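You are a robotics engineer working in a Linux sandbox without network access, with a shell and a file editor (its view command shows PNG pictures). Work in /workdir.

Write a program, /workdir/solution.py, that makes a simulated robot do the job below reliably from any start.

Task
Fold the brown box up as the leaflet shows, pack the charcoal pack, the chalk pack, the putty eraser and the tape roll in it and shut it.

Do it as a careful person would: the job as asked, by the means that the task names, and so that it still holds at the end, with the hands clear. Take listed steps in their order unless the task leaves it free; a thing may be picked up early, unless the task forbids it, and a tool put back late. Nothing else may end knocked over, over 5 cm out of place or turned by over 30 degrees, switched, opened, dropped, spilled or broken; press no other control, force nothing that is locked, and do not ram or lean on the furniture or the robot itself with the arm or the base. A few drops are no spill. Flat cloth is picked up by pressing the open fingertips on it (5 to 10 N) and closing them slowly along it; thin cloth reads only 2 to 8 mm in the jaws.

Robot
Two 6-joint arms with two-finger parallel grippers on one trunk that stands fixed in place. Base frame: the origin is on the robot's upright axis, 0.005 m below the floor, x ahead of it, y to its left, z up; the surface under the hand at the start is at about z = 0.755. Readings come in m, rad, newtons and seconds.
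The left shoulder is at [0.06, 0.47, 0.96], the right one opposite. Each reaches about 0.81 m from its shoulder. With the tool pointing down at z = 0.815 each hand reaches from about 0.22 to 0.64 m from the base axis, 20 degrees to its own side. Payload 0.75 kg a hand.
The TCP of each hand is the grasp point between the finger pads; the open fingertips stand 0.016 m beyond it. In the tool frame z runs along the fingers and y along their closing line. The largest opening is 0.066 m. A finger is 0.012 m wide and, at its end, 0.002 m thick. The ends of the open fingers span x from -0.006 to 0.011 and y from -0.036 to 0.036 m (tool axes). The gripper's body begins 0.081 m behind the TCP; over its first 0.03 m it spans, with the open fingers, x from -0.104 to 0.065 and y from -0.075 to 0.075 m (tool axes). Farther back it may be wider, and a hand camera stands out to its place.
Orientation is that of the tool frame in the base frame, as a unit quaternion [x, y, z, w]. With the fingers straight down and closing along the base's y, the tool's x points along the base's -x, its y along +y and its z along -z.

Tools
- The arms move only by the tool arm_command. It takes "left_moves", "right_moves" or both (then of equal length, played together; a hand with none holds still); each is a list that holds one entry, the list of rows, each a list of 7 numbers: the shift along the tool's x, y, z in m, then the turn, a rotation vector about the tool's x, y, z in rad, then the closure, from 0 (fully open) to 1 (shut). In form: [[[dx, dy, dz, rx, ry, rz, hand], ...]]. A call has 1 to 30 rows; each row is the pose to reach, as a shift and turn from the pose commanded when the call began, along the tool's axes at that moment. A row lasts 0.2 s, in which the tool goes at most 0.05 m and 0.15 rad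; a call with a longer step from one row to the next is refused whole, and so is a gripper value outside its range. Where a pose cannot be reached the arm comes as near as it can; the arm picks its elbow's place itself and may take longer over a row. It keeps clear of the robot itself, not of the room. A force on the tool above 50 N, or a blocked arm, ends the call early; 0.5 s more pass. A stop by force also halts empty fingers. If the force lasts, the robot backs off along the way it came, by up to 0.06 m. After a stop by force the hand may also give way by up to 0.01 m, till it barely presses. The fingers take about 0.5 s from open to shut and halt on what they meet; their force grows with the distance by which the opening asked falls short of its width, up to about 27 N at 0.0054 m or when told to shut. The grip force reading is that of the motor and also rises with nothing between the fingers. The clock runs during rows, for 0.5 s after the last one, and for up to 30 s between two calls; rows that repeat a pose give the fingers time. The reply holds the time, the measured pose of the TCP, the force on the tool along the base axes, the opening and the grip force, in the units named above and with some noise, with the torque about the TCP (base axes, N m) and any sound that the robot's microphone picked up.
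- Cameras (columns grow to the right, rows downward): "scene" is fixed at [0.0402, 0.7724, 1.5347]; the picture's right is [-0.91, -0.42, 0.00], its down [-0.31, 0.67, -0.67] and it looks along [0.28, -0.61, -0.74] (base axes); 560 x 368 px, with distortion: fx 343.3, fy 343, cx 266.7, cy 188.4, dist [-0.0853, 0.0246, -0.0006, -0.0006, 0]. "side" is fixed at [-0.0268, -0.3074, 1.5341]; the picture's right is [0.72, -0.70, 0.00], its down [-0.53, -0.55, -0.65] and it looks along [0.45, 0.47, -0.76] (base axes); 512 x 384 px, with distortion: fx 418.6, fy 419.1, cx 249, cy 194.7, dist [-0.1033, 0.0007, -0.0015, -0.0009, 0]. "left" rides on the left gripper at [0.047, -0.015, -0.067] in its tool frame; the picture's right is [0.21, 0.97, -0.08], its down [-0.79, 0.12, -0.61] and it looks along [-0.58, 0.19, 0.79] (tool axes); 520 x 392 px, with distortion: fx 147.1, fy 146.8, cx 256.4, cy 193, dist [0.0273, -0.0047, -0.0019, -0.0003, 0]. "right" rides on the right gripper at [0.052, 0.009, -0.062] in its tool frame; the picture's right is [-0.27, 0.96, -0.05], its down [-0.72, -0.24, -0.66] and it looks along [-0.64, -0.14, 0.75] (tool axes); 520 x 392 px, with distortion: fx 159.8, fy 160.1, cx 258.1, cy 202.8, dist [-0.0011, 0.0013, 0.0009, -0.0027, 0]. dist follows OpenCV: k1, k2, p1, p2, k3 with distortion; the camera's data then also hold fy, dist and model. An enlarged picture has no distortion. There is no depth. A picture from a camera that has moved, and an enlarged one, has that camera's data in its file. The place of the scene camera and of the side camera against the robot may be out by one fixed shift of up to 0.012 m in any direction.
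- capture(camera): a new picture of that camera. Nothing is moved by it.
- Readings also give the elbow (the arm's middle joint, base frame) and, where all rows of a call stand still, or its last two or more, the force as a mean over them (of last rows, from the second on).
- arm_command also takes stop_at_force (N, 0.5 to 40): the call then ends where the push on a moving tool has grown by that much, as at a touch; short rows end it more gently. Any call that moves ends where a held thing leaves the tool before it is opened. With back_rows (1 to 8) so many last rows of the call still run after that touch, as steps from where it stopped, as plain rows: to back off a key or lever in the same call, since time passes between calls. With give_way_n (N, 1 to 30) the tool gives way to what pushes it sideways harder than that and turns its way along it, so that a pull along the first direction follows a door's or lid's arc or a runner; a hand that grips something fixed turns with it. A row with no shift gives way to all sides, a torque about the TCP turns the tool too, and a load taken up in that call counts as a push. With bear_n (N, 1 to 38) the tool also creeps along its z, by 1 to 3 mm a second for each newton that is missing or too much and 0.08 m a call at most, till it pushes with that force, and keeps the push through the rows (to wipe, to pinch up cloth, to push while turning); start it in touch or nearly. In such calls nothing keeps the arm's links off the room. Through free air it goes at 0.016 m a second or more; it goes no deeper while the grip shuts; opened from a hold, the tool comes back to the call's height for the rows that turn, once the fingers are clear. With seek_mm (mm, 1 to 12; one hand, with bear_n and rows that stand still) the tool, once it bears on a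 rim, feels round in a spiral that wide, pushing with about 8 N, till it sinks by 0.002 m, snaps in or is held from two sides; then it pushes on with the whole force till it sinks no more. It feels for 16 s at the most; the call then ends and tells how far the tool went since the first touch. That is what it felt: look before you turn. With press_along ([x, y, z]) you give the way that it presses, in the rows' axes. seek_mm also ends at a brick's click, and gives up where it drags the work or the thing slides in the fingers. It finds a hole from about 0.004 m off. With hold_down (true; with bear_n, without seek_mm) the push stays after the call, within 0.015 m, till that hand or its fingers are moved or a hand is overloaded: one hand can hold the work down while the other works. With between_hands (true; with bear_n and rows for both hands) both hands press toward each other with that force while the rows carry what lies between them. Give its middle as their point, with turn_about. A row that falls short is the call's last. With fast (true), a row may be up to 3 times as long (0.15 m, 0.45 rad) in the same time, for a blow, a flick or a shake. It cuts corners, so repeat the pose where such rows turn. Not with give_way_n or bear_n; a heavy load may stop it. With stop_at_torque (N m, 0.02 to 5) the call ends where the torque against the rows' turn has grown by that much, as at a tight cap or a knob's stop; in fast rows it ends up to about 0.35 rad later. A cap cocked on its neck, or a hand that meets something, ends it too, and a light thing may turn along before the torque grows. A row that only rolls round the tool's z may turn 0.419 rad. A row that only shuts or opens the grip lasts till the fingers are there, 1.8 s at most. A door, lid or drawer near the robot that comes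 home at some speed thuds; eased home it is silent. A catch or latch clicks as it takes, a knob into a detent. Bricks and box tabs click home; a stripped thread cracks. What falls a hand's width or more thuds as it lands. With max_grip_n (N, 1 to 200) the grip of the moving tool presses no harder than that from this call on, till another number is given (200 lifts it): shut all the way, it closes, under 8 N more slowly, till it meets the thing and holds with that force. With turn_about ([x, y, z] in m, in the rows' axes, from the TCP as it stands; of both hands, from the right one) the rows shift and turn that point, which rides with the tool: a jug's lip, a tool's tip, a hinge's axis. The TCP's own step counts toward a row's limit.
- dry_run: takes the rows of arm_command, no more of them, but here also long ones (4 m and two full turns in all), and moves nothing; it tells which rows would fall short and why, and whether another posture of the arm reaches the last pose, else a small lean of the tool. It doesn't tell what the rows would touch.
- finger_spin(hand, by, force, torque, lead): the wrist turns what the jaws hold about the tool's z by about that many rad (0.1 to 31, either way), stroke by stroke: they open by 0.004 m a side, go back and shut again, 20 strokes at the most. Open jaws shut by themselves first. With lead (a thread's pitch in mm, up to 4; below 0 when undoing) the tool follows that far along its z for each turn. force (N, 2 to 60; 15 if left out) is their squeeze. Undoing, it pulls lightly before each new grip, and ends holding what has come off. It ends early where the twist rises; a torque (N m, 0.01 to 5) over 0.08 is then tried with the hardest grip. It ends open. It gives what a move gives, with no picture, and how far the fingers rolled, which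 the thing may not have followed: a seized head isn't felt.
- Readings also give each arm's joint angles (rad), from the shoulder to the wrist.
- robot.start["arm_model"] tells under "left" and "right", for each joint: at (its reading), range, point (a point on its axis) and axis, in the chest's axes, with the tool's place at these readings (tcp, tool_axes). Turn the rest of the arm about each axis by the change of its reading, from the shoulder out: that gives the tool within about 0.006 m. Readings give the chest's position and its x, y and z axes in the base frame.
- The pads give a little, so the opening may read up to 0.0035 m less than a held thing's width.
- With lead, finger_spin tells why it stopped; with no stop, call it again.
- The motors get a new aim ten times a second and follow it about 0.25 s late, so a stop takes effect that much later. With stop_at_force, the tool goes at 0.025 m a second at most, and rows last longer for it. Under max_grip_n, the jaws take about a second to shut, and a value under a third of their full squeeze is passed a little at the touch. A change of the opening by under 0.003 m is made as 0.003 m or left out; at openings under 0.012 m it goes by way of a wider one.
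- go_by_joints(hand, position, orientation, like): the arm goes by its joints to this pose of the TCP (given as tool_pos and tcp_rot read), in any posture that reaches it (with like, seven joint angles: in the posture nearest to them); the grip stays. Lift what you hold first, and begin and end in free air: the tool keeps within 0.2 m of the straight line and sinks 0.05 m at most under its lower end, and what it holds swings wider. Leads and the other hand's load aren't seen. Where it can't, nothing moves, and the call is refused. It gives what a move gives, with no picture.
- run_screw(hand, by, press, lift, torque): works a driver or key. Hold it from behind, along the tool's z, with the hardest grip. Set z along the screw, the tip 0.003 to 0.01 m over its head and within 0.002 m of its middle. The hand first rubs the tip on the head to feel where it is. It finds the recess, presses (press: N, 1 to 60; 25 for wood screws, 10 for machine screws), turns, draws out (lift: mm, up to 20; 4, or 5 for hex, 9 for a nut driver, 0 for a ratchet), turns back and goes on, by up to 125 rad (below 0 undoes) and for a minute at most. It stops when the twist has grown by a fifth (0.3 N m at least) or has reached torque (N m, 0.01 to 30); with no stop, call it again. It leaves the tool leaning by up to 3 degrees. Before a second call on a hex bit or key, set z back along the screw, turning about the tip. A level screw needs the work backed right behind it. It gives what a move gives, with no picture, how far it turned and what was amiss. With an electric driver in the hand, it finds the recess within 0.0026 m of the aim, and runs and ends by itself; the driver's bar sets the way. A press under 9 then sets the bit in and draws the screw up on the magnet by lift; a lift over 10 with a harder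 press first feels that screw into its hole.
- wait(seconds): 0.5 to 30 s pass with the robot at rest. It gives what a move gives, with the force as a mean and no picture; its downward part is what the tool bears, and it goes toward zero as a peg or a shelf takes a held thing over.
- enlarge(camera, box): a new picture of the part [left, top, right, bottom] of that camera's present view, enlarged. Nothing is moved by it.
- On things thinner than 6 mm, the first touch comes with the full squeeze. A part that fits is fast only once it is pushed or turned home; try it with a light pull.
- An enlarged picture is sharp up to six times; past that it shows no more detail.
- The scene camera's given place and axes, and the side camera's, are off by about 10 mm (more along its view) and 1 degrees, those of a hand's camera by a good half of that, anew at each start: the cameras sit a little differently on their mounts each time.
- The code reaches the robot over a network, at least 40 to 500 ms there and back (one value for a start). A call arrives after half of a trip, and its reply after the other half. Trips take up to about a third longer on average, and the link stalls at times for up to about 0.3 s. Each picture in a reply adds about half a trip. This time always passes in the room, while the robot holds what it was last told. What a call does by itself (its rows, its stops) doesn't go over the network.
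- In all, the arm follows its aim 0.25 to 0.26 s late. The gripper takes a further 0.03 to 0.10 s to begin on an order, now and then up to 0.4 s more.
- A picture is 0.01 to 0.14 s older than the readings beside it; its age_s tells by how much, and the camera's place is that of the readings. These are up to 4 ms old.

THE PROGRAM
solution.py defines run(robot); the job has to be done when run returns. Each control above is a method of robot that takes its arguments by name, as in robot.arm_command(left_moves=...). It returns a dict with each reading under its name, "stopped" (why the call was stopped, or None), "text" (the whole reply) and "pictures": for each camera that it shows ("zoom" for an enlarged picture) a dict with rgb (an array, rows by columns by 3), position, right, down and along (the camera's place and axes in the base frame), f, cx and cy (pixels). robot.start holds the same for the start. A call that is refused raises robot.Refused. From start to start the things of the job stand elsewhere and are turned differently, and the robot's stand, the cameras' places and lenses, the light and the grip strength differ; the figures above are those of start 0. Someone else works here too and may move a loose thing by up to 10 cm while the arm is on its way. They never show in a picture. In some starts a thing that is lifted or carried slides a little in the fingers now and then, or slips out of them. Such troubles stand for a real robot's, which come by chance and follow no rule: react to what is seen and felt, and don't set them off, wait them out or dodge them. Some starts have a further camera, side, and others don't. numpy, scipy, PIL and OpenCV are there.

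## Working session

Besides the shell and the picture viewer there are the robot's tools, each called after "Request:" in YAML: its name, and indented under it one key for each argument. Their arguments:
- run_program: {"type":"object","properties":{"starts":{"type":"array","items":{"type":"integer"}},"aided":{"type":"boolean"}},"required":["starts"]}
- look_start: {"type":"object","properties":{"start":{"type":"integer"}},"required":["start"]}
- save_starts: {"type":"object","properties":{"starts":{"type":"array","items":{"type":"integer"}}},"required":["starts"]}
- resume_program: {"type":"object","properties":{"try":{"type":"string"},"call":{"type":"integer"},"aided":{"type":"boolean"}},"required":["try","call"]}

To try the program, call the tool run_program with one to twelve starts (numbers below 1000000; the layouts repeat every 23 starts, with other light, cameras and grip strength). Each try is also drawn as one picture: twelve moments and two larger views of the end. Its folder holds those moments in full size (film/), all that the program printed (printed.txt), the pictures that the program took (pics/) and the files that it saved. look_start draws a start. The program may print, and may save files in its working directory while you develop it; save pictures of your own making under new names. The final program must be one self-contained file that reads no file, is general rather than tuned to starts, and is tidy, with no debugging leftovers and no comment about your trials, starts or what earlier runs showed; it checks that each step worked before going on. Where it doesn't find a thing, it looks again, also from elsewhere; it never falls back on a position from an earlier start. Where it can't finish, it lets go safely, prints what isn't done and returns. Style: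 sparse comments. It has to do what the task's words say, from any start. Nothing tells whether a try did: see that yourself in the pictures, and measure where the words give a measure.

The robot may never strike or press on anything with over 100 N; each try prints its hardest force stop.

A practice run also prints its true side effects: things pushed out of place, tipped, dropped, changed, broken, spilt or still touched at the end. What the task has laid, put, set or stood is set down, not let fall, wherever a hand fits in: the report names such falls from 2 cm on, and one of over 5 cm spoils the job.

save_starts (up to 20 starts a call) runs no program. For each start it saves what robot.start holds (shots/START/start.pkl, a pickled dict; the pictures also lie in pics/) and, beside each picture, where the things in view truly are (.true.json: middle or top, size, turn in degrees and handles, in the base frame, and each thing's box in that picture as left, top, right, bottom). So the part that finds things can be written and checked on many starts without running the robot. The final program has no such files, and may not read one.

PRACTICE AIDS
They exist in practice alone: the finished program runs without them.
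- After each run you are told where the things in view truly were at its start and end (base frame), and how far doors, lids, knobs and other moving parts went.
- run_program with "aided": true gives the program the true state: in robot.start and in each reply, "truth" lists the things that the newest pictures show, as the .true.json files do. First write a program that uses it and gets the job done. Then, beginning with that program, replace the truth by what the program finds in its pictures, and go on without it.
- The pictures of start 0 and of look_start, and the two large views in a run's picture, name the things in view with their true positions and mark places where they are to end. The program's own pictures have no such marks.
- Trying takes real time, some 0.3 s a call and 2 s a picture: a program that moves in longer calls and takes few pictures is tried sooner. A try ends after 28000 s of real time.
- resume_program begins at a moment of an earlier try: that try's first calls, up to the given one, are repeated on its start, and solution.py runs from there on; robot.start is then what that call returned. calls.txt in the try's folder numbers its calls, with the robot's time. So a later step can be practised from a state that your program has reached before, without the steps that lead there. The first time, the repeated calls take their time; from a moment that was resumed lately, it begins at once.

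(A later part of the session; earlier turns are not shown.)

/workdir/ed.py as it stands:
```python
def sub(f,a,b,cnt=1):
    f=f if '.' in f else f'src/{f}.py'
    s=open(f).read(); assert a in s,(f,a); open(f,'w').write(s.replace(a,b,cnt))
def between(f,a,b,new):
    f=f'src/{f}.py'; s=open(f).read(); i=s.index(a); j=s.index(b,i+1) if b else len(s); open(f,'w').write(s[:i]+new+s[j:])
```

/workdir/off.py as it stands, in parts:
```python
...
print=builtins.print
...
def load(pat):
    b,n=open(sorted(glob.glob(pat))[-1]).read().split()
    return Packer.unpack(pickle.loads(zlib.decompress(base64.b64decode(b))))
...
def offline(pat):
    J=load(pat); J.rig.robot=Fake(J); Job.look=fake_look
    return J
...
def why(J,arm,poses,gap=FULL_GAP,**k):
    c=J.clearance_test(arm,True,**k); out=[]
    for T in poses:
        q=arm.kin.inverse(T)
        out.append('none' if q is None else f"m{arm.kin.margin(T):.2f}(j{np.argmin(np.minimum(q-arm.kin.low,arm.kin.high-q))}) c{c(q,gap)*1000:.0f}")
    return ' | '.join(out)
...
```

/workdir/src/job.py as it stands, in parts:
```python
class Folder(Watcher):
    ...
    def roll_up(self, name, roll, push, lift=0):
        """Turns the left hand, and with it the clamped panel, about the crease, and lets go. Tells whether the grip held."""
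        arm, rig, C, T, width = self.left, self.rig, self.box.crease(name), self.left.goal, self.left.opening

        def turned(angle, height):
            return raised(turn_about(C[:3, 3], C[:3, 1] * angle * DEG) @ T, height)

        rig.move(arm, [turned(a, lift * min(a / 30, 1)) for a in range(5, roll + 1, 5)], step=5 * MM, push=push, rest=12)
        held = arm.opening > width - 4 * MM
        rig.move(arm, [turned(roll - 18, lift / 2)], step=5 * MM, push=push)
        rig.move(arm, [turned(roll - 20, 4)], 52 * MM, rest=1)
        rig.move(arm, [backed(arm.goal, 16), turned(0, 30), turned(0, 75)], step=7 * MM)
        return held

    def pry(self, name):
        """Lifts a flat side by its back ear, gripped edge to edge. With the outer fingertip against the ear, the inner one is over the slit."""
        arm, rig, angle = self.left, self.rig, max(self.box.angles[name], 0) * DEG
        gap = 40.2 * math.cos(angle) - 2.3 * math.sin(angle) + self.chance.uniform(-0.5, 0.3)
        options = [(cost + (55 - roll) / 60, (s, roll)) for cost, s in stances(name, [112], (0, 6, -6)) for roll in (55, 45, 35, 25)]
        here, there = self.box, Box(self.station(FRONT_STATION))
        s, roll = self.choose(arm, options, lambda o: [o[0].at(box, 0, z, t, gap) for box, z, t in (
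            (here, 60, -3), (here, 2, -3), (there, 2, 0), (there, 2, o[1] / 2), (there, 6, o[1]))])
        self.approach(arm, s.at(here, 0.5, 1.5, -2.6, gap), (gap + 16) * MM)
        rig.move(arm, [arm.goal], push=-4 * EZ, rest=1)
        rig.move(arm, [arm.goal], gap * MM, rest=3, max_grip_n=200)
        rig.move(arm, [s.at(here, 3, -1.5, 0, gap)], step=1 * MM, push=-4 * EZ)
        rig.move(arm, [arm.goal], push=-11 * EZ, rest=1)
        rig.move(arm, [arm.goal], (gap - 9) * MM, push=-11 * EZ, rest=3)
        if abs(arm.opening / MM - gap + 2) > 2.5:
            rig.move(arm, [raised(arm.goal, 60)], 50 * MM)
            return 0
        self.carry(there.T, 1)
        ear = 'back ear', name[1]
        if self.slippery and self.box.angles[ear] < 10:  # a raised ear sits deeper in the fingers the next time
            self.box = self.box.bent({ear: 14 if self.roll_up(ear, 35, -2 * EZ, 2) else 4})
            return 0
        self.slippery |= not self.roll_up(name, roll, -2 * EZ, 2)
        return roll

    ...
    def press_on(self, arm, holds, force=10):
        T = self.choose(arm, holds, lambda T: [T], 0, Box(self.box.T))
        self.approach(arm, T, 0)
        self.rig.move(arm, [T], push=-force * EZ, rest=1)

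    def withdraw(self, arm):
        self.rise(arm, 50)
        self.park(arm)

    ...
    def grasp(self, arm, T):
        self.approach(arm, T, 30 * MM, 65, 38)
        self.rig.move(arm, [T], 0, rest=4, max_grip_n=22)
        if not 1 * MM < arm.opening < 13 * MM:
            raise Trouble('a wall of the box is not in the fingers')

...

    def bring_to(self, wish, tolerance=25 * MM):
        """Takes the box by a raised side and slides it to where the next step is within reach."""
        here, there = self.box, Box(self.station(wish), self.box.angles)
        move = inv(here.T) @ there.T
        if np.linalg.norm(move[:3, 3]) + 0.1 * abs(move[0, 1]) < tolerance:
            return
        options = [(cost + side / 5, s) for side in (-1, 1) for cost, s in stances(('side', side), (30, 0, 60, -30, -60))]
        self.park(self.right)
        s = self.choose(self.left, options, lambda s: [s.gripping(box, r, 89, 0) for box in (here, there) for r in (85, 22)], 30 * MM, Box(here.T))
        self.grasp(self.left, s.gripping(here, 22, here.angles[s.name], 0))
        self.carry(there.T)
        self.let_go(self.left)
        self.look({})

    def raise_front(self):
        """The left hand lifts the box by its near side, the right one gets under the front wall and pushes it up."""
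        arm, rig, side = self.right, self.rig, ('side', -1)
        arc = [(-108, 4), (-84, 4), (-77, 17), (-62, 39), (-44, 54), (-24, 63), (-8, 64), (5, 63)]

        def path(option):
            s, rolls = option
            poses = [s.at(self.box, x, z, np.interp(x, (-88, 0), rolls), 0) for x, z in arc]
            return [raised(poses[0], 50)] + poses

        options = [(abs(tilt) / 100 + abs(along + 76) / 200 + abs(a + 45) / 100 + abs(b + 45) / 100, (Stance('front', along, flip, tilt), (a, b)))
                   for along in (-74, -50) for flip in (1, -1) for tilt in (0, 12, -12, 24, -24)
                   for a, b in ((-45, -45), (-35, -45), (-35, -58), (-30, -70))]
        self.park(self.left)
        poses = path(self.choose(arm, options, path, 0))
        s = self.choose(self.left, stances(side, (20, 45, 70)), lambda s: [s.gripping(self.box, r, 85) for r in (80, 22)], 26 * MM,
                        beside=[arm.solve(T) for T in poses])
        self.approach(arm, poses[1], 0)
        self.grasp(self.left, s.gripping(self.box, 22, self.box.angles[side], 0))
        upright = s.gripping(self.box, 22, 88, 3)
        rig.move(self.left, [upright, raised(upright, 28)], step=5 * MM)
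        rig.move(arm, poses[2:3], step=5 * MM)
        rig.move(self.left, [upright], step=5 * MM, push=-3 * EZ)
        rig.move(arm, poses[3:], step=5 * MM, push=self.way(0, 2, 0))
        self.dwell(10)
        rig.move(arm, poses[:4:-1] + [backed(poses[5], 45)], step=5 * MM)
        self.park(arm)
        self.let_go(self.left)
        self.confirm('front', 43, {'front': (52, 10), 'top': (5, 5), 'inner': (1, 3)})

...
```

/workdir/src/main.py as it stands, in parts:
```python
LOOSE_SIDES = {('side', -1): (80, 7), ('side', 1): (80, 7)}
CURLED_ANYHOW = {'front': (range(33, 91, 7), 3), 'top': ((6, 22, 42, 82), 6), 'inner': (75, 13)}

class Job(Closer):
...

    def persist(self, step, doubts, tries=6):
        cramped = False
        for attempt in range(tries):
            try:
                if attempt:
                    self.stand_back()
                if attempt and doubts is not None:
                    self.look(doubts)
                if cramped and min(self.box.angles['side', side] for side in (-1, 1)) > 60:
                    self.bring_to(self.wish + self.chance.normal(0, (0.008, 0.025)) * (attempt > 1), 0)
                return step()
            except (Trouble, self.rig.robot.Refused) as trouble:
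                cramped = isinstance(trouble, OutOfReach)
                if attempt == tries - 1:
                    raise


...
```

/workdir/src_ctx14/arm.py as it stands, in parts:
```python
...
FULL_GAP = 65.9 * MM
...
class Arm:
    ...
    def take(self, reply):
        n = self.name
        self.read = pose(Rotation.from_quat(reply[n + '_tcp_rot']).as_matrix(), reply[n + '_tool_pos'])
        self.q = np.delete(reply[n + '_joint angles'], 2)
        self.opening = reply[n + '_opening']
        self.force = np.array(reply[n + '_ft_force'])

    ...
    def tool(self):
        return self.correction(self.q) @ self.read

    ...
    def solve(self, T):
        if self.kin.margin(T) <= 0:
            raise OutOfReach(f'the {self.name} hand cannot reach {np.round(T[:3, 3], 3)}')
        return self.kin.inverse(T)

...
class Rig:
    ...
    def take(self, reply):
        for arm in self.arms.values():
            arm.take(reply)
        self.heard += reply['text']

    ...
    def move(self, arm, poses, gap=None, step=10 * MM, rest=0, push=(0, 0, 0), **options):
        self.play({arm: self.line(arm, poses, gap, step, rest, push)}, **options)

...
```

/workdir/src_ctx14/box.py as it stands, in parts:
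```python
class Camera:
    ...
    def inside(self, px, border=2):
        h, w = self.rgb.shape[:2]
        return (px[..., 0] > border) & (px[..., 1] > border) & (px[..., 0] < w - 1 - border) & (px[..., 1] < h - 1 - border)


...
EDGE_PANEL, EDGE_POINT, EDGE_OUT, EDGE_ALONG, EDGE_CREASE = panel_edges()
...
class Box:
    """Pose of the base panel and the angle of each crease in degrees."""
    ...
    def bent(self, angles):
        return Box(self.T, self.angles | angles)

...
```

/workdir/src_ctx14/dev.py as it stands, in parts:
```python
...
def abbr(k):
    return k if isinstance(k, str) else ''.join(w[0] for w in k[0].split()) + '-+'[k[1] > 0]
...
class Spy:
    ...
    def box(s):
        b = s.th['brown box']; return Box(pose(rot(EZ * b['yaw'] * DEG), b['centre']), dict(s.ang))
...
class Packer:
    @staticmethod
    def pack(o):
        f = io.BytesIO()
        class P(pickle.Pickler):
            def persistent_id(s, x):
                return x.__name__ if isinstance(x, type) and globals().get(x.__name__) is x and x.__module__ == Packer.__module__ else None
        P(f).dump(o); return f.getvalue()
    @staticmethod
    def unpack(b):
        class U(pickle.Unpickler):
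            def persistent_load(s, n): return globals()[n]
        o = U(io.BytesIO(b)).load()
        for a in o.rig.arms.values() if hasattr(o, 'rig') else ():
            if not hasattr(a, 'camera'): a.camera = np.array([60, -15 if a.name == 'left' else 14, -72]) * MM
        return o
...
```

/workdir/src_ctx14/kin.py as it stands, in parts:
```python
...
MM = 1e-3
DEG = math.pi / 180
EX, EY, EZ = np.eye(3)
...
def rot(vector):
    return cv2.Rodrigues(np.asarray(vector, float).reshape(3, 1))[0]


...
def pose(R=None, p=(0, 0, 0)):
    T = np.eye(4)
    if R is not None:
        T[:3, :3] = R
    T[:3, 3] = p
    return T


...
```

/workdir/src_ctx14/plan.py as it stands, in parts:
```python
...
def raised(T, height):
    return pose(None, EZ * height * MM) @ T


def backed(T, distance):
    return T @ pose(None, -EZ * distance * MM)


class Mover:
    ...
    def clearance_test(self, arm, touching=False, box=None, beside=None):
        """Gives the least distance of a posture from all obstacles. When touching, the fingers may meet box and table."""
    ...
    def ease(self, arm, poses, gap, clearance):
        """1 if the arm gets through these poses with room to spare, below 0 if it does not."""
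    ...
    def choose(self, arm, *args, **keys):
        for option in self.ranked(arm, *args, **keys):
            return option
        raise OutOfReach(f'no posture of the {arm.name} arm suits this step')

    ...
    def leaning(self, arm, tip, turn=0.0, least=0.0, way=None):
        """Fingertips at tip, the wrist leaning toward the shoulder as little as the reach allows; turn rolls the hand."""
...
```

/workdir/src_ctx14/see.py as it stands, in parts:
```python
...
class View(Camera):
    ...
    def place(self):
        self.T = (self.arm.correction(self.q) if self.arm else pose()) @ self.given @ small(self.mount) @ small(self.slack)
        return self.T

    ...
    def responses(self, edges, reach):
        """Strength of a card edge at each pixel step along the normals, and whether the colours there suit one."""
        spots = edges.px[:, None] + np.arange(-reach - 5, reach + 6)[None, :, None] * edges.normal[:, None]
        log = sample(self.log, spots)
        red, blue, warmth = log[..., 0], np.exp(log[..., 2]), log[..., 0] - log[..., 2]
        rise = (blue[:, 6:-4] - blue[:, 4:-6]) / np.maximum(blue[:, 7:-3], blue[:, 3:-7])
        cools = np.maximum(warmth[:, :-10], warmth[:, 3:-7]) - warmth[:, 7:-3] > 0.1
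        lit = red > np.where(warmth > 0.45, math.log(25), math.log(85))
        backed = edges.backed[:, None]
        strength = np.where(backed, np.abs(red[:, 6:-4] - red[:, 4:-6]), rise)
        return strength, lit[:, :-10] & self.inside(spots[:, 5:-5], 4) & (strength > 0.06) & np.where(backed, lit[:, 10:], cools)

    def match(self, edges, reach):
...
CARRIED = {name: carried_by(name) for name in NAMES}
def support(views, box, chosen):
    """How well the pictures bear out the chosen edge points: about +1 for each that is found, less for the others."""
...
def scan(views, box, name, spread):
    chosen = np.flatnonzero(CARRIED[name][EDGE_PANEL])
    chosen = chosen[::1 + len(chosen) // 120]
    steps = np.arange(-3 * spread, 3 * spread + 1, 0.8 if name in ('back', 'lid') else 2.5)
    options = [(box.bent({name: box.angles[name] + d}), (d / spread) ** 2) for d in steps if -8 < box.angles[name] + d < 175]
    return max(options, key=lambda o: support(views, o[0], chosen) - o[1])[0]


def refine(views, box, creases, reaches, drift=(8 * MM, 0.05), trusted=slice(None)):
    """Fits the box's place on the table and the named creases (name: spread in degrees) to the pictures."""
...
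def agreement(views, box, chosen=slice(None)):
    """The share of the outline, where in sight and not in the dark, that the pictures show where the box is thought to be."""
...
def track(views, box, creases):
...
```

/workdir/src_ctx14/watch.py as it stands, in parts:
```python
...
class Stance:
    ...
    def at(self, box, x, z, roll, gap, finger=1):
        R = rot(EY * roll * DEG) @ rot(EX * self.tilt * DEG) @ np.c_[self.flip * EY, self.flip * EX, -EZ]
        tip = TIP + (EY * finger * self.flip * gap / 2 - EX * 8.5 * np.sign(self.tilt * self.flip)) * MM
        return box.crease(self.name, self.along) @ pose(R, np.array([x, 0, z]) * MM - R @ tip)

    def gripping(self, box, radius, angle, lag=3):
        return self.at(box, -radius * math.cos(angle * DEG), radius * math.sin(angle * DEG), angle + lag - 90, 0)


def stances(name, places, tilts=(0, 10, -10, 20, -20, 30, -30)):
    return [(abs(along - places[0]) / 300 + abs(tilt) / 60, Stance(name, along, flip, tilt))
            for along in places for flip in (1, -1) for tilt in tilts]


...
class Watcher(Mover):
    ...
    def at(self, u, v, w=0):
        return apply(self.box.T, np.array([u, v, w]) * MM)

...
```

```bash
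cd /workdir && grep -E 'LOOK' runs/095_start201/log.txt | cut -c1-100 | sed -n 2,10p; cat > /tmp/t.py <<'EOF'
exec(open('off.py').read())
J=offline('runs/101_start201/ck_01.txt'); arm=J.left
for n,cmd,r in pickle.load(open('runs/101_start201/rec.pkl','rb')):
    if n in (177,178,179,199,200,219,220,221,241,242):
        arm.take(r); print(n,arm.tool[:3,2].round(2),arm.tool[:3,0].round(2),cmd['left'][:3,2].round(2),arm.q.round(2))
J=offline('runs/101_start201/ck_01.txt'); arm=J.left
print(arm.kin.low,arm.kin.high)
for x,y in ((.405,.235),(.405,.264),(.43,.264),(.45,.264),(.405,.3),(.45,.3)):
  there=Box(pose(None,[x,y,J.box.T[2,3]]))
  for side in (-1,1):
    out=[]
    for cost,s in stances(('side',side),[112],(0,6,-6)):
        c=J.clearance_test(arm,True)
        out.append([round(J.ease(arm,[s.at(there,0,z,t,40) for z,t in ((60,-3),(2,0),(2,roll/2),(6,roll))],FULL_GAP,c),1) for roll in (55,45,35,25)])
    print(x,y,side,np.max(out,0))
EOF
python3 /tmp/t.py; sed -n 95,223p src/arm.py
```

```text
#123 LOOK [416,266] 0 d[-1,1] a0.91 s-=1(-1) be-=4(-4)
#146 LOOK [416,248] 18 d[0,0] a0.85 s-=26(-1)
#165 LOOK [422,250] 17 d[-1,0] a0.81 s-=52(+0) be-=-5(+5)
#185 LOOK [407,264] 0 d[0,0] a0.86 s-=81(-10) be-=-7(+7)
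#208 LOOK [393,263] 0 d[0,0] a0.92 s-=81(-10) be-=-7(+7) s+=0(-1)
#230 LOOK [393,264] 0 d[0,0] a0.92 s-=81(-10) be-=-7(+7) s+=0(-1)
#253 LOOK [394,264] 0 d[0,0] a0.92 s-=81(-10) be-=-7(+7) s+=2(-1)
#274 LOOK [391,265] 0 d[0,0] a0.92 s-=81(-10) be-=-7(+7) s+=6(-1)
#295 LOOK [394,265] -1 d[0,1] a0.91 s-=81(-10) be-=-7(+7) s+=10(-1)
177 [ 0.    0.11 -0.99] [-0.    0.99  0.11] [ 0.04  0.1  -0.99] [ 0.24  0.67  1.58 -0.13  0.92 -1.18]
178 [ 0.41  0.11 -0.91] [-0.05  0.99  0.1 ] [ 0.43  0.11 -0.9 ] [ 0.3   0.51  1.98 -0.7   0.36 -0.56]
179 [ 0.41  0.11 -0.9 ] [-0.05  0.99  0.1 ] [ 0.44  0.1  -0.89] [ 0.3   0.5   2.   -0.72  0.35 -0.53]
199 [-0.    0.11 -0.99] [0.   0.99 0.11] [ 0.01  0.1  -0.99] [ 0.23  0.67  1.58 -0.13  0.93 -1.2 ]
200 [ 0.    0.65 -0.76] [0.   0.76 0.65] [ 0.02  0.66 -0.76] [ 0.47  0.86  1.34 -0.64  1.36 -0.77]
219 [ 0.    0.1  -0.99] [0.   0.99 0.1 ] [ 0.01  0.1  -0.99] [ 0.23  0.68  1.56 -0.13  0.93 -1.2 ]
220 [ 0.42  0.11 -0.9 ] [-0.05  0.99  0.1 ] [ 0.44  0.1  -0.89] [ 0.29  0.5   1.98 -0.7   0.35 -0.56]
221 [ 0.12  0.1  -0.99] [-0.01  0.99  0.1 ] [ 0.13  0.1  -0.99] [ 0.25  0.61  1.7  -0.19  0.76 -1.12]
241 [-0.    0.11 -0.99] [-0.    0.99  0.11] [ 0.01  0.1  -0.99] [ 0.23  0.67  1.57 -0.13  0.93 -1.19]
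242 [ 0.41  0.11 -0.9 ] [-0.05  0.99  0.1 ] [ 0.44  0.1  -0.89] [ 0.29  0.5   1.98 -0.71  0.36 -0.56]
[-3.054 -1.815  0.035 -3.054 -1.833 -3.054] [3.054 1.222 3.107 3.054 2.199 3.054]
0.405 0.235 -1 [0.8 1.  1.  1. ]
0.405 0.235 1 [-1.   0.8  0.4  0.7]
0.405 0.264 -1 [0.8 1.  1.  1. ]
0.405 0.264 1 [-1.  -1.   0.2  0.5]
0.43 0.264 -1 [0.8 1.  1.  1. ]
0.43 0.264 1 [-1.  -1.   0.2  0.7]
0.45 0.264 -1 [0.8 1.  1.  1. ]
0.45 0.264 1 [-1.  -1.   0.2  0.8]
0.405 0.3 -1 [0.8 1.  1.  1. ]
0.405 0.3 1 [-1.  -1.   0.   0.3]
0.45 0.3 -1 [0.8 1.  1.  1. ]
0.45 0.3 1 [-1.  -1.  -1.   0.6]

    def halted(self):
        q = self.kin.inverse(self.read)
        self.command, self.adrift = self.kin.forward(q - self.SAG * self.gravity(q)), True

    def relax(self):
        """Takes the present posture for the aim."""
        self.aim = self.q + self.offsets
        self.trim, self.preload, self.push = np.zeros(6), np.zeros(6), np.zeros(3)

    def error(self):
        goal, tool = self.goal, self.tool
        return np.r_[goal[:3, 3] - tool[:3, 3], rotvec(goal[:3, :3] @ tool[:3, :3].T)]


class Rig:
    def __init__(self, robot):
        self.robot = robot
        self.left, self.right = Arm('left', robot.start), Arm('right', robot.start)
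        self.arms = {'left': self.left, 'right': self.right}
        self.heard = ''

    def take(self, reply):
        for arm in self.arms.values():
            arm.take(reply)
        self.heard += reply['text']

    def anchor(self, arm, T):
        """Rows are relative to the last command; only this call sets it outright."""
        self.take(self.robot.go_by_joints(hand=arm.name, position=T[:3, 3].tolist(), like=np.insert(arm.q, 2, 0).tolist(),
                                          orientation=Rotation.from_matrix(T[:3, :3]).as_quat().tolist()))
        arm.command, arm.adrift = T, False

    def refresh(self, arm):
        if arm.adrift:
            with suppress(self.robot.Refused):
                self.anchor(arm, arm.command)

    def play(self, tracks, **options):
        """tracks: per arm, equally many (joint angles, finger gap, push)."""
        aims = [{arm: (arm.step_to(q, push), gap) for arm, (q, gap, push) in zip(tracks, steps)} for steps in zip(*tracks.values())]
        while aims:
            aims, options = self.send(aims, options), {}

    def send(self, aims, options):
        """One call toward these aims (per arm: command and gap); gives those that are left. A stop resets the commands of both arms."""
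        rows, last = [], {arm: (arm.command, arm.gap) for arm in self.arms.values()}
        for aim in aims:
            moves = [inv(last[arm][0]) @ T for arm, (T, _) in aim.items()]
            n = 1 + int(max(max(np.linalg.norm(D[:3, 3]) / 0.048, np.linalg.norm(rotvec(D[:3, :3])) / 0.145) for D in moves))
            rows += [{arm: (blend(last[arm][0], T, (i + 1) / n), gap) for arm, (T, gap) in aim.items()} for i in range(n)]
            last |= aim
        part, moves = rows[:30], {}
        for arm in part[0]:
            steps = [(inv(arm.command) @ row[arm][0], row[arm][1]) for row in part]
            moves[arm.name + '_moves'] = [[[*D[:3, 3].tolist(), *rotvec(D[:3, :3]).tolist(), float(np.clip(1 - gap / FULL_GAP, 0, 1))]
                                           for D, gap in steps]]
        reply = self.robot.arm_command(**moves, **options)
        self.take(reply)
        for arm, aim in part[-1].items():
            arm.command, arm.gap = aim
        short = 'out of reach' in reply['text']
        for arm in last if reply['stopped'] else part[0] if short else ():
            arm.halted()
        if short or reply['stopped'] and 'held thing' not in reply['stopped']:
            raise Stopped(reply['stopped'] or 'a hand fell short of its path')
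        if not reply['stopped']:
            return rows[30:]
        done = int(re.search(r'row (\d+)', reply['stopped']).group(1))
        return [last | row for row in rows[min(done, len(rows) - 1):]]

    def line(self, arm, poses, gap=None, step=10 * MM, rest=0, push=(0, 0, 0)):
        track, A, now, push = [], arm.goal, arm.gap, np.array(push, float)
        gaps = gap if np.ndim(gap) else [arm.gap if gap is None else gap] * len(poses)
        for B, g in zip(poses, gaps):
            D = inv(A) @ B
            n = 1 + int(max(np.linalg.norm(D[:3, 3]) / step, np.linalg.norm(rotvec(D[:3, :3])) / min(0.12, 15 * step)))
            track += [(arm.solve(blend(A, B, (i + 1) / n)), now + (g - now) * (i + 1) / n, push) for i in range(n)]
            A, now = B, g
        return track + track[-1:] * rest

    def move(self, arm, poses, gap=None, step=10 * MM, rest=0, push=(0, 0, 0), **options):
        self.play({arm: self.line(arm, poses, gap, step, rest, push)}, **options)

    def steer(self, goals, steps=3):
        """A short move of several hands against a springy load that also makes up for their last miss. goals: per arm (pose, gap, push)."""
        for arm in goals:
            arm.trim[:3] += 0.8 * np.clip(arm.error()[:3], -6 * MM, 6 * MM)
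        self.play({arm: [(arm.solve(blend(arm.goal, T, s)), arm.gap + s * (gap - arm.gap), arm.push + s * (push - arm.push))
                         for s in np.arange(1, steps + 1) / steps] for arm, (T, gap, push) in goals.items()})

    def swing(self, arm, postures, gap=None):
        track, q0 = [], arm.aim
        for q1 in postures:
            if q1 is q0 and track:
                continue
            shift = np.linalg.norm((arm.kin.forward(q1) - arm.kin.forward(q0))[:3, 3])
            n = 1 + int(max(np.linalg.norm(q1 - q0) / 0.13, shift / 0.035))
            track += [(q0 + (q1 - q0) * (i + 1) / n, arm.gap if gap is None else gap, np.zeros(3)) for i in range(n)]
            q0, swept = q1, abs(q1[1] - q0[1])
        arm.trim = np.zeros(6)
        self.play({arm: track + track[-1:] * 2})
        if swept > 0.05:
            miss = -arm.error()[2] / arm.kin.jacobian(arm.q)[2, 1]
            arm.shoulder_bias += 0.2 * np.clip(miss, -0.008, 0.008) * np.array([1, arm.way[1]])

    def pause(self, arm):
        self.play({arm: [(arm.aim, arm.gap, arm.push)] * 2})

    def nudge(self, arm, twist):
        J = arm.kin.jacobian(arm.aim)
        dq = J.T @ np.linalg.solve(J @ J.T + 1e-5 * np.eye(6), twist)
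        arm.way = np.clip(arm.way + dq / 0.0006, -1, 1)
        arm.trim += twist
        self.pause(arm)

    def settle(self, arm, tolerance=0.8 * MM, axes=(1, 1, 1), tries=3):
        for _ in range(tries):
            e = arm.error()[:3] * axes
            if np.abs(e).max() < tolerance:
                break
            self.nudge(arm, np.r_[np.clip(e, -0.01, 0.01), 0, 0, 0])


def hand_pose(tip, closing, lean=(0, 0, 0), finger=0, gap=0.0):
    """Tool pose with a fingertip (0: their middle) at tip. The jaws close along closing; the wrist leans toward lean by its length."""
    y = unit([closing[0], closing[1], 0])
    R = rot(np.cross(EZ, lean)) @ np.c_[np.cross(y, -EZ), y, -EZ]
    return pose(R, tip - R @ (TIP + EY * finger * gap / 2))
```

```bash
cd /workdir && sed -n 58,99p src/kin.py; cat > /tmp/t.py <<'EOF'
exec(open('off.py').read())
J=offline('runs/101_start201/ck_01.txt'); arm=J.left
for x,y,yaw in ((.405,.235,0),(.405,.264,0),(.405,.3,0),(.405,.264,10),(.405,.264,-10)):
  there=Box(pose(rot(EZ*yaw*DEG),[x,y,J.box.T[2,3]]))
  for cost,s in stances(('side',1),[112],(6,-6)):
    w=why(J,arm,[s.at(there,0,z,t,40) for z,t in ((2,0),(3,25),(4,35),(5,45),(6,55))],box=there)
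    print(y,yaw,s.flip,s.tilt,w)
EOF
python3 /tmp/t.py
```

```text
    TOOL = np.array([[0., 0, 1], [0, 1, 0], [-1, 0, 0]])

    def __init__(self, model, chest):
        self.shoulder = np.round(np.add(model['point'][1], chest), 3)
        self.sense = model['axis'][0][2]
        self.low, self.high = np.delete(np.array(model['range']), 2, 0).T

    def chain(self, q):
        s = self.sense
        waist = rot(EZ * s * q[0])
        elbow = self.shoulder + waist @ rot(EY * (q[1] + self.CRANK)) @ EZ * self.UPPER
        fore = waist @ rot(EY * (q[1] + q[2] - math.pi / 2)) @ rot(EX * s * q[3])
        wrist = elbow + fore[:, 0] * self.FORE
        hand = fore @ rot(EY * q[4]) @ rot(EX * s * q[5])
        axes = np.array([s * EZ, waist[:, 1], waist[:, 1], s * fore[:, 0], fore[:, 1], s * hand[:, 0]])
        points = np.array([self.shoulder, self.shoulder, elbow, wrist, wrist, wrist])
        return pose(hand @ self.TOOL, wrist + hand[:, 0] * self.HAND), axes, points

    def forward(self, q):
        return self.chain(q)[0]

    def jacobian(self, q):
        T, axes, points = self.chain(q)
        return np.vstack([np.cross(axes, T[:3, 3] - points).T, axes.T])

    def inverse(self, T):
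        s = self.sense
        d = T[:3, 3] - T[:3, 2] * self.HAND - self.shoulder
        span = np.linalg.norm(d)
        a, b = self.UPPER, self.FORE
        if not 0.05 < span < a + b - 1e-4:
            return None
        heading = math.atan2(d[1], d[0])
        upper = math.atan2(math.hypot(d[0], d[1]), d[2]) - math.acos((a * a + span ** 2 - b * b) / (2 * a * span))
        bend = math.acos((span ** 2 - a * a - b * b) / (2 * a * b))
        W = (rot(EZ * heading) @ rot(EY * (upper + bend - math.pi / 2))).T @ T[:3, :3] @ self.TOOL.T
        return np.array([s * heading, upper - self.CRANK, bend + self.CRANK, s * math.atan2(W[1, 0], -W[2, 0]),
                         math.acos(np.clip(W[0, 0], -1, 1)), s * math.atan2(W[0, 1], W[0, 2])])

    def margin(self, T):
        q = self.inverse(T)
        return -1.0 if q is None else min((q - self.low).min(), (self.high - q).min(), q[2] - self.CRANK - 0.15, q[4] - 0.15)
0.235 0 1 6 m0.55(j1) c35 | m0.07(j1) c24 | m-0.05(j1) c19 | m0.22(j3) c14 | m0.24(j3) c9
0.235 0 1 -6 m0.53(j1) c36 | m0.24(j5) c25 | m0.12(j5) c20 | m0.31(j1) c15 | m0.56(j1) c9
0.235 0 -1 6 m0.55(j1) c36 | m0.07(j1) c25 | m-0.05(j1) c20 | m0.22(j3) c15 | m0.26(j3) c9
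0.235 0 -1 -6 m0.53(j1) c35 | m0.25(j1) c24 | m0.18(j1) c19 | m0.32(j1) c14 | m0.56(j1) c9
0.264 0 1 6 m0.57(j1) c35 | m0.05(j1) c24 | m-0.07(j3) c19 | m0.12(j3) c14 | m0.11(j3) c9
0.264 0 1 -6 m0.55(j1) c36 | m0.20(j5) c25 | m0.13(j5) c20 | m0.30(j1) c15 | m0.56(j3) c9
0.264 0 -1 6 m0.56(j1) c36 | m0.06(j1) c25 | m-0.07(j3) c20 | m0.15(j3) c15 | m0.13(j3) c9
0.264 0 -1 -6 m0.55(j1) c35 | m0.21(j1) c24 | m0.13(j1) c19 | m0.30(j1) c14 | m0.56(j3) c9
0.3 0 1 6 m0.58(j1) c35 | m0.05(j1) c24 | m-0.05(j3) c19 | m-0.07(j3) c14 | m-0.06(j3) c9
0.3 0 1 -6 m0.57(j1) c36 | m0.15(j5) c25 | m0.08(j5) c20 | m0.28(j3) c15 | m0.39(j3) c9
0.3 0 -1 6 m0.58(j1) c36 | m0.05(j1) c25 | m-0.06(j3) c20 | m-0.07(j3) c15 | m-0.03(j3) c9
0.3 0 -1 -6 m0.57(j1) c35 | m0.15(j1) c24 | m0.08(j1) c19 | m0.29(j3) c14 | m0.41(j3) c9
0.264 10 1 6 m0.63(j1) c35 | m0.02(j5) c24 | m0.03(j1) c19 | m0.30(j3) c14 | m0.40(j3) c9
0.264 10 1 -6 m0.61(j1) c36 | m0.25(j5) c25 | m0.23(j5) c20 | m0.39(j1) c15 | m0.63(j1) c9
0.264 10 -1 6 m0.63(j1) c36 | m0.03(j1) c25 | m0.03(j1) c20 | m0.30(j3) c15 | m0.42(j3) c9
0.264 10 -1 -6 m0.60(j1) c35 | m0.26(j1) c24 | m0.24(j1) c19 | m0.39(j1) c14 | m0.63(j1) c9
0.264 -10 1 6 m0.50(j1) c35 | m0.13(j1) c24 | m-0.06(j1) c19 | m0.14(j3) c14 | m0.02(j3) c9
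0.264 -10 1 -6 m0.50(j1) c36 | m0.17(j1) c25 | m0.02(j5) c20 | m0.21(j3) c15 | m0.28(j3) c9
0.264 -10 -1 6 m0.50(j1) c36 | m0.12(j1) c25 | m-0.07(j5) c20 | m0.11(j3) c15 | m0.00(j3) c9
0.264 -10 -1 -6 m0.49(j1) c35 | m0.17(j1) c24 | m0.03(j1) c19 | m0.21(j3) c14 | m0.30(j3) c9
```

```bash
cd /workdir && cat > /tmp/e.py <<'EOF'
from ed import *
sub('job',"""        rig.move(arm, [backed(arm.goal, 16), turned(0, 30), turned(0, 75)], step=7 * MM)
        return held
""","""        rig.move(arm, [backed(arm.goal, 16), turned(0, 30)], step=7 * MM)
        self.leave_slit(turned(0, 0))
        return held

    def leave_slit(self, T):
        \"\"\"Lifts the left hand from this pose. If card is then still between its fingers, one is wedged, and the right hand strips it off.\"\"\"
        arm, rig = self.left, self.rig
        for attempt in range(4):
            rig.move(arm, [raised(T, 30), raised(T, 70), raised(T, 75)], np.array([52, 52, 22]) * MM, step=7 * MM, rest=3)
            wedged = arm.opening > 28 * MM
            if attempt:
                self.withdraw(self.right)
            if not wedged:
                return
            rig.move(arm, [raised(T, 2)], 52 * MM, step=5 * MM)
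            self.press_on(self.right, [(abs(turn) / 900 - v / 200, self.leaning(self.right, self.at(u, v, 1.5), turn, least))
                                       for u in (0, -45, 45) for v in (40, 0, -40, -75) for turn in (0, 90, -90) for least in (0, 30, 45)], 25)
""")
sub('job',"""(55 - roll) / 60, (s, roll)) for cost, s in stances(name, [112]""","""(55 - roll) / 25, (s, roll)) for cost, s in stances(name, [112]""")
sub('job',"""        s, roll = self.choose(arm, options, lambda o: [o[0].at(box, 0, z, t, gap) for box, z, t in (
            (here, 60, -3), (here, 2, -3), (there, 2, 0), (there, 2, o[1] / 2), (there, 6, o[1]))])
""","""        s, roll = self.choose(arm, options, lambda o: [o[0].at(here, 0, z, -3, gap) for z in (60, 2)]
                              + [o[0].at(there, 0, 2 + t / 14, t, gap) for t in (0, *range(15, o[1] + 1, 10))])
""")
sub('job',"""    def bring_to(self, wish""","""    @staticmethod
    def side_grip(s, box):
        \"\"\"The poses above and on a raised side.\"\"\"
        T = s.gripping(box, 22, box.angles[s.name], max(82 - box.angles[s.name], 0))
        return [raised(T, 65), T]

    def bring_to(self, wish""")
sub('job',"""lambda s: [s.gripping(box, r, 89, 0) for box in (here, there) for r in (85, 22)], 30 * MM, Box(here.T))
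        self.grasp(self.left, s.gripping(here, 22, here.angles[s.name], 0))""","""lambda s: self.side_grip(s, here) + self.side_grip(s, there), 30 * MM, Box(here.T))
        self.grasp(self.left, self.side_grip(s, here)[1])""")
sub('job',"""lambda s: [s.gripping(self.box, r, 85) for r in (80, 22)], 26 * MM,
                        beside=[arm.solve(T) for T in poses])""","""lambda s: self.side_grip(s, self.box) + [s.gripping(self.box, 50, 88)], 26 * MM,
                        beside=[arm.solve(T) for T in poses])""")
sub('job',"self.grasp(self.left, s.gripping(self.box, 22, self.box.angles[side], 0))","self.grasp(self.left, self.side_grip(s, self.box)[1])")
sub('main',"""    def persist(self, step, doubts, tries=6):
        cramped = False
""","""    def persist(self, step, doubts, tries=7):
        cramped, shifts = False, iter(OTHER_PLACES)
""")
sub('main',"""                    self.bring_to(self.wish + self.chance.normal(0, (0.008, 0.025)) * (attempt > 1), 0)""","""                    self.bring_to(np.add(self.wish, next(shifts)), 0)""")
sub('main',"""CURLED_ANYHOW = {""","""OTHER_PLACES = ((0, 0), (0, 0.05), (0.02, -0.05), (-0.01, 0.08), (0, -0.11), (0.03, 0.06))
CURLED_ANYHOW = {""")
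EOF
PYTHONPATH=. python3 /tmp/e.py; grep -n "wish\|bring_to" src/*.py | grep -v "^src/e"; grep -ln "layout(" *.py; cat t26.py | head -20; ls runs/*/look*.pkl | cut -d/ -f2 | cut -d_ -f1 | uniq -c | tail -12
```

```text
src/job.py:197:    def bring_to(self, wish, tolerance=25 * MM):
src/job.py:199:        here, there = self.box, Box(self.station(wish), self.box.angles)
src/job.py:382:            self.bring_to(FRONT_STATION)
src/main.py:71:                    self.bring_to(np.add(self.wish, next(shifts)), 0)
src/pack.py:182:            self.bring_to(PACK_STATION)
src/watch.py:45:        self.box, self.edge, self.wish = Box(pose(None, WORK_PLACE)), None, FRONT_STATION
src/watch.py:199:    def station(self, wish):
src/watch.py:200:        """The place nearest to the wished one where the box stands on the table, clear of the board."""
src/watch.py:202:        self.wish, corners = wish, np.array([(-91.5, -96.5, 0), (-91.5, 96.5, 0)]) * MM
src/watch.py:205:            T = pose(rot(EZ * yaw * DEG), [wish[0] + x, wish[1] + y, self.box.T[2, 3]])
a16.py
off.py
t1.py
t2.py
t26.py
t3.py
t4.py
from off import *
import time
L=pickle.load(open('layouts.pkl','rb')); done=set()
def desc(t,s):
    R=s.grip[:3,:3]; w=width_in(t,s.grip); a=np.abs(R[:2,1])
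    return f"{s.arm.name[0]} c{s.cost:.1f} rise{(w+.005)*abs(R[2,1])*1000:.0f} pitch{math.asin(R[2,0])/DEG:.0f} skew{0 if t.round else math.atan2(a.min(),a.max())/DEG:.0f}"
def go(J,tag):
    J.far_limit=max(J.far_limit,*[t.T[0,3]+0.05 for t in J.things.values()])
    k=max(J.things,key=lambda k:np.linalg.norm((J.things[k].T[:3,3]-J.right.kin.shoulder)[:2])); t=J.things[k]
    d=np.linalg.norm((t.T[:3,3]-J.right.kin.shoulder)[:2])
    if d<0.62: return
    out=[]
    for aw in (False,True):
        t0=time.time(); S=J.slots(k,aw)
        out.append(f"{len(S)} "+(desc(t,min(S,key=lambda s:s.cost))+' / med '+desc(t,sorted(S,key=lambda s:s.cost)[len(S)//2]) if S else '')+f' {time.time()-t0:.0f}s')
    print(tag,k[:4],f'{d:.2f}',' || '.join(out),flush=True)
for n in sorted(L):
    if n%23 in done: continue
    done.add(n%23); J=layout(n)
    J.box=J.box.bent(load('runs/095_start204/ck_16.txt').box.angles); J.box=Box(J.station(PACK_STATION),J.box.angles)
      3 088
      4 089
    260 090
      1 091
      4 092
      3 093
    183 095
      4 097
      4 098
      3 099
      1 100
    196 101
```

```bash
cd /workdir && cat > t28.py <<'EOF'
# t28.py TAG 'glob' ... : re-track saved looks, compare with the truth
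import os; os.environ['OMP_NUM_THREADS']=os.environ['OPENBLAS_NUM_THREADS']='1'
exec(open('off.py').read())
from multiprocessing import Pool
cv2.setNumThreads(1)
def one(f):
    d=Packer.unpack(open(f,'rb').read())
    if not d['creases'] or d['true'] is None or any(np.ndim(a) for a,_ in d['creases'].values()): return
    for v in d['views']:
        v.log=Camera(dict(rgb=v.rgb,position=[0,0,0],right=[1,0,0],down=[0,1,0],along=[0,0,1],f=1,cx=0,cy=0)).log; v.slack[:]=0; v.place()
    b=track(d['views'],d['guess'],d['creases']); t=d['true']
    return f,{k:(t.angles[k],b.angles[k]) for k in d['creases']},np.linalg.norm((b.T-t.T)[:2,3])*1000,agreement(d['views'],b)
fs=sorted(f for g in sys.argv[2:] for f in glob.glob(f'runs/{g}/look*.pkl'))
with Pool(2) as p: R=[r for r in p.map(one,fs,4) if r]
pickle.dump(R,open(f'/tmp/reg_{sys.argv[1]}.pkl','wb'))
E={}
for f,a,d,ag in R:
    for k,(t,e) in a.items(): E.setdefault(abbr(k).strip('+-'),[]).append(abs(e-t))
print(len(R),' '.join(f'{k}:{np.mean(v):.1f}/{sum(x>5 for x in v)}' for k,v in E.items()),'pos %.2f max %.1f'%(np.mean([r[2] for r in R]),max(r[2] for r in R)))
for f,a,d,ag in R:
    bad={abbr(k):f'{t:.0f}({e-t:+.0f})' for k,(t,e) in a.items() if abs(e-t)>(9 if k in('top','inner') else 5)}
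    if bad or d>3.5: print(f[5:-4],bad,round(d),round(ag,2))
EOF
time python3 t28.py old '101_*' | cut -c1-110 | awk 'NR<4 || !/start204.*s-/' 
```

```text
131 s:4.7/17 be:1.1/0 fe:0.4/0 front:0.9/0 top:3.4/5 inner:3.1/2 back:0.7/0 lid:0.7/0 w:8.8/2 flap:1.3/0 pos 0
101_start204/look0180 {'s-': '81(-20)'} 1 0.76
101_start204/look0199 {'s-': '81(-19)'} 1 0.76
101_start204/look1097 {'w-': '0(+63)'} 1 0.66
101_start204/look1171 {'w-': '4(+92)'} 1 0.63
101_start205/look0156 {'s-': '0(+9)'} 1 0.63
101_start208/look0166 {'s-': '81(-12)'} 0 0.88
real	0m32.838s
user	1m3.456s
sys	0m0.422s
```

```bash
cd /workdir && python3 t28.py old '090_*' '095_*' | cut -c1-170 | awk 'NR<3 || !/start204.*s-/'; cat > /tmp/e.py <<'EOF'
from ed import *
sub('see',"""        backed = edges.backed[:, None]
        strength = np.where(backed, np.abs(red[:, 6:-4] - red[:, 4:-6]), rise)
        return strength, lit[:, :-10] & self.inside(spots[:, 5:-5], 4) & (strength > 0.06) & np.where(backed, lit[:, 10:], cools)
""","""        shaded = (np.abs(warmth[:, :-10] - warmth[:, 10:]) < 0.13) & (np.minimum(red[:, :-10], red[:, 10:]) > math.log(30))
        both_card = lit[:, :-10].astype(int) + lit[:, 10:] + shaded > 1
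        backed = edges.backed[:, None]
        strength = np.where(backed, np.abs(red[:, 6:-4] - red[:, 4:-6]), rise)
        return strength, self.inside(spots[:, 5:-5], 4) & (strength > 0.06) & np.where(backed, both_card, lit[:, :-10] & cools)
""")
sub('main',"OTHER_PLACES = ((0, 0), (0, 0.05), (0.02, -0.05), (-0.01, 0.08), (0, -0.11), (0.03, 0.06))","SHIFTS = ((0, 0), (0, 0.05), (0.02, -0.05), (-0.01, 0.08), (0, -0.11), (0.03, 0.06))  # of the box, in turn, while a step is out of reach")
sub('main',"iter(OTHER_PLACES)","iter(SHIFTS)")
EOF
PYTHONPATH=. python3 /tmp/e.py; echo NEW; python3 t28.py new '090_*' '095_*' | cut -c1-170;  python3 t28.py new '101_*' | cut -c1-170
```

```text
296 s:1.3/3 fe:0.5/0 front:0.8/0 top:3.2/10 inner:3.6/11 be:0.8/0 back:0.7/0 lid:0.6/0 w:1.2/1 flap:1.2/0 pos 0.79 max 2.0
090_start151/look0158 {'s-': '38(-8)'} 1 0.71
095_start201/look0185 {'s-': '81(-10)'} 1 0.86
095_start204/look0815 {'w-': '96(+6)'} 0 0.67
NEW
296 s:1.1/2 fe:0.5/0 front:0.8/0 top:3.1/11 inner:3.7/11 be:0.8/0 back:0.7/0 lid:0.6/0 w:1.1/0 flap:1.2/0 pos 0.79 max 2.0
090_start151/look0158 {'s-': '38(-8)'} 1 0.71
095_start201/look0185 {'s-': '81(-10)'} 1 0.86
095_start201/look0572 {'inner': '90(+9)'} 1 0.85
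131 s:1.1/2 be:1.2/0 fe:0.3/0 front:0.9/0 top:3.3/4 inner:3.4/2 back:0.7/0 lid:0.6/0 w:8.8/2 flap:1.3/0 pos 0.85 max 2.4
101_start204/look1097 {'w-': '0(+63)'} 1 0.65
101_start204/look1171 {'w-': '4(+92)'} 1 0.63
101_start205/look0156 {'s-': '0(+9)'} 1 0.63
101_start208/look0166 {'s-': '81(-12)'} 0 0.88
```

```bash
cd /workdir && python3 ov.py 101_start208/look0166.pkl; cat > /tmp/t.py <<'EOF'
exec(open('off.py').read())
def revive(vs):
    for v in vs:
        c=Camera(dict(rgb=v.rgb,position=[0,0,0],right=[1,0,0],down=[0,1,0],along=[0,0,1],f=1,cx=0,cy=0)); v.log=c.log
for f in ('runs/101_start208/look0166.pkl','runs/095_start201/look0185.pkl','runs/101_start204/look0293.pkl'):
    d=Packer.unpack(open(f,'rb').read()); revive(d['views']); b=d['true']; name=('side',-1)
    chosen = np.flatnonzero(CARRIED[name][EDGE_PANEL]); chosen = chosen[::1 + len(chosen) // 120]
    print(d['creases'], [round(support(d['views'],b.bent({name:a}),chosen)) for a in range(57,94,3)])
    for v in d['views']: v.slack[:]=0; v.place()
    tr=~CARRIED[name][EDGE_PANEL]
    b2=refine(d['views'],d['guess'],{},(12,7,4),trusted=tr); print((b2.T-b.T)[:2,3]*1000,[round(support(d['views'],b2.bent({name:a}),chosen)) for a in range(57,94,3)])
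    b3=scan(d['views'],b2,name,14); print(b3.angles[name], [round(refine(d['views'],b3,{name:14},r,(3*MM,0.02)).angles[name]) for r in ((6,),(4,),(3,),(4,3),(6,4,3))])
EOF
python3 /tmp/t.py
```

```text
s-=69 [0.8, 0.75, 0.92, 0.96]
{('side', -1): (85, 14), ('back ear', -1): (np.float64(1.861890033504781), 6)} [2, 26, 28, 30, 47, 43, 60, 83, 88, 80, 51, 51, 47]
[-0.202 -0.206] [3, 27, 29, 32, 45, 46, 61, 83, 87, 73, 44, 44, 43]
80.5 [68, 80, 80, 80, 69]
{('side', -1): (85, 14)} [1, 4, 19, 49, 78, 98, 125, 148, 146, 113, 96, 91, 87]
[-0.778  0.316] [-1, 2, 20, 38, 63, 77, 109, 132, 131, 105, 83, 80, 76]
80.5 [71, 80, 80, 80, 71]
{('side', -1): (85, 14), ('back ear', -1): (np.float64(-1.1665575756821498), 6)} [-9, 8, 9, -12, -13, -3, 24, 41, 45, 22, 7, 3, 1]
[-0.354 -1.326] [-10, -3, 16, -5, -13, -7, 5, 24, 34, 30, 8, 5, 5]
80.5 [82, 81, 81, 81, 81]
```

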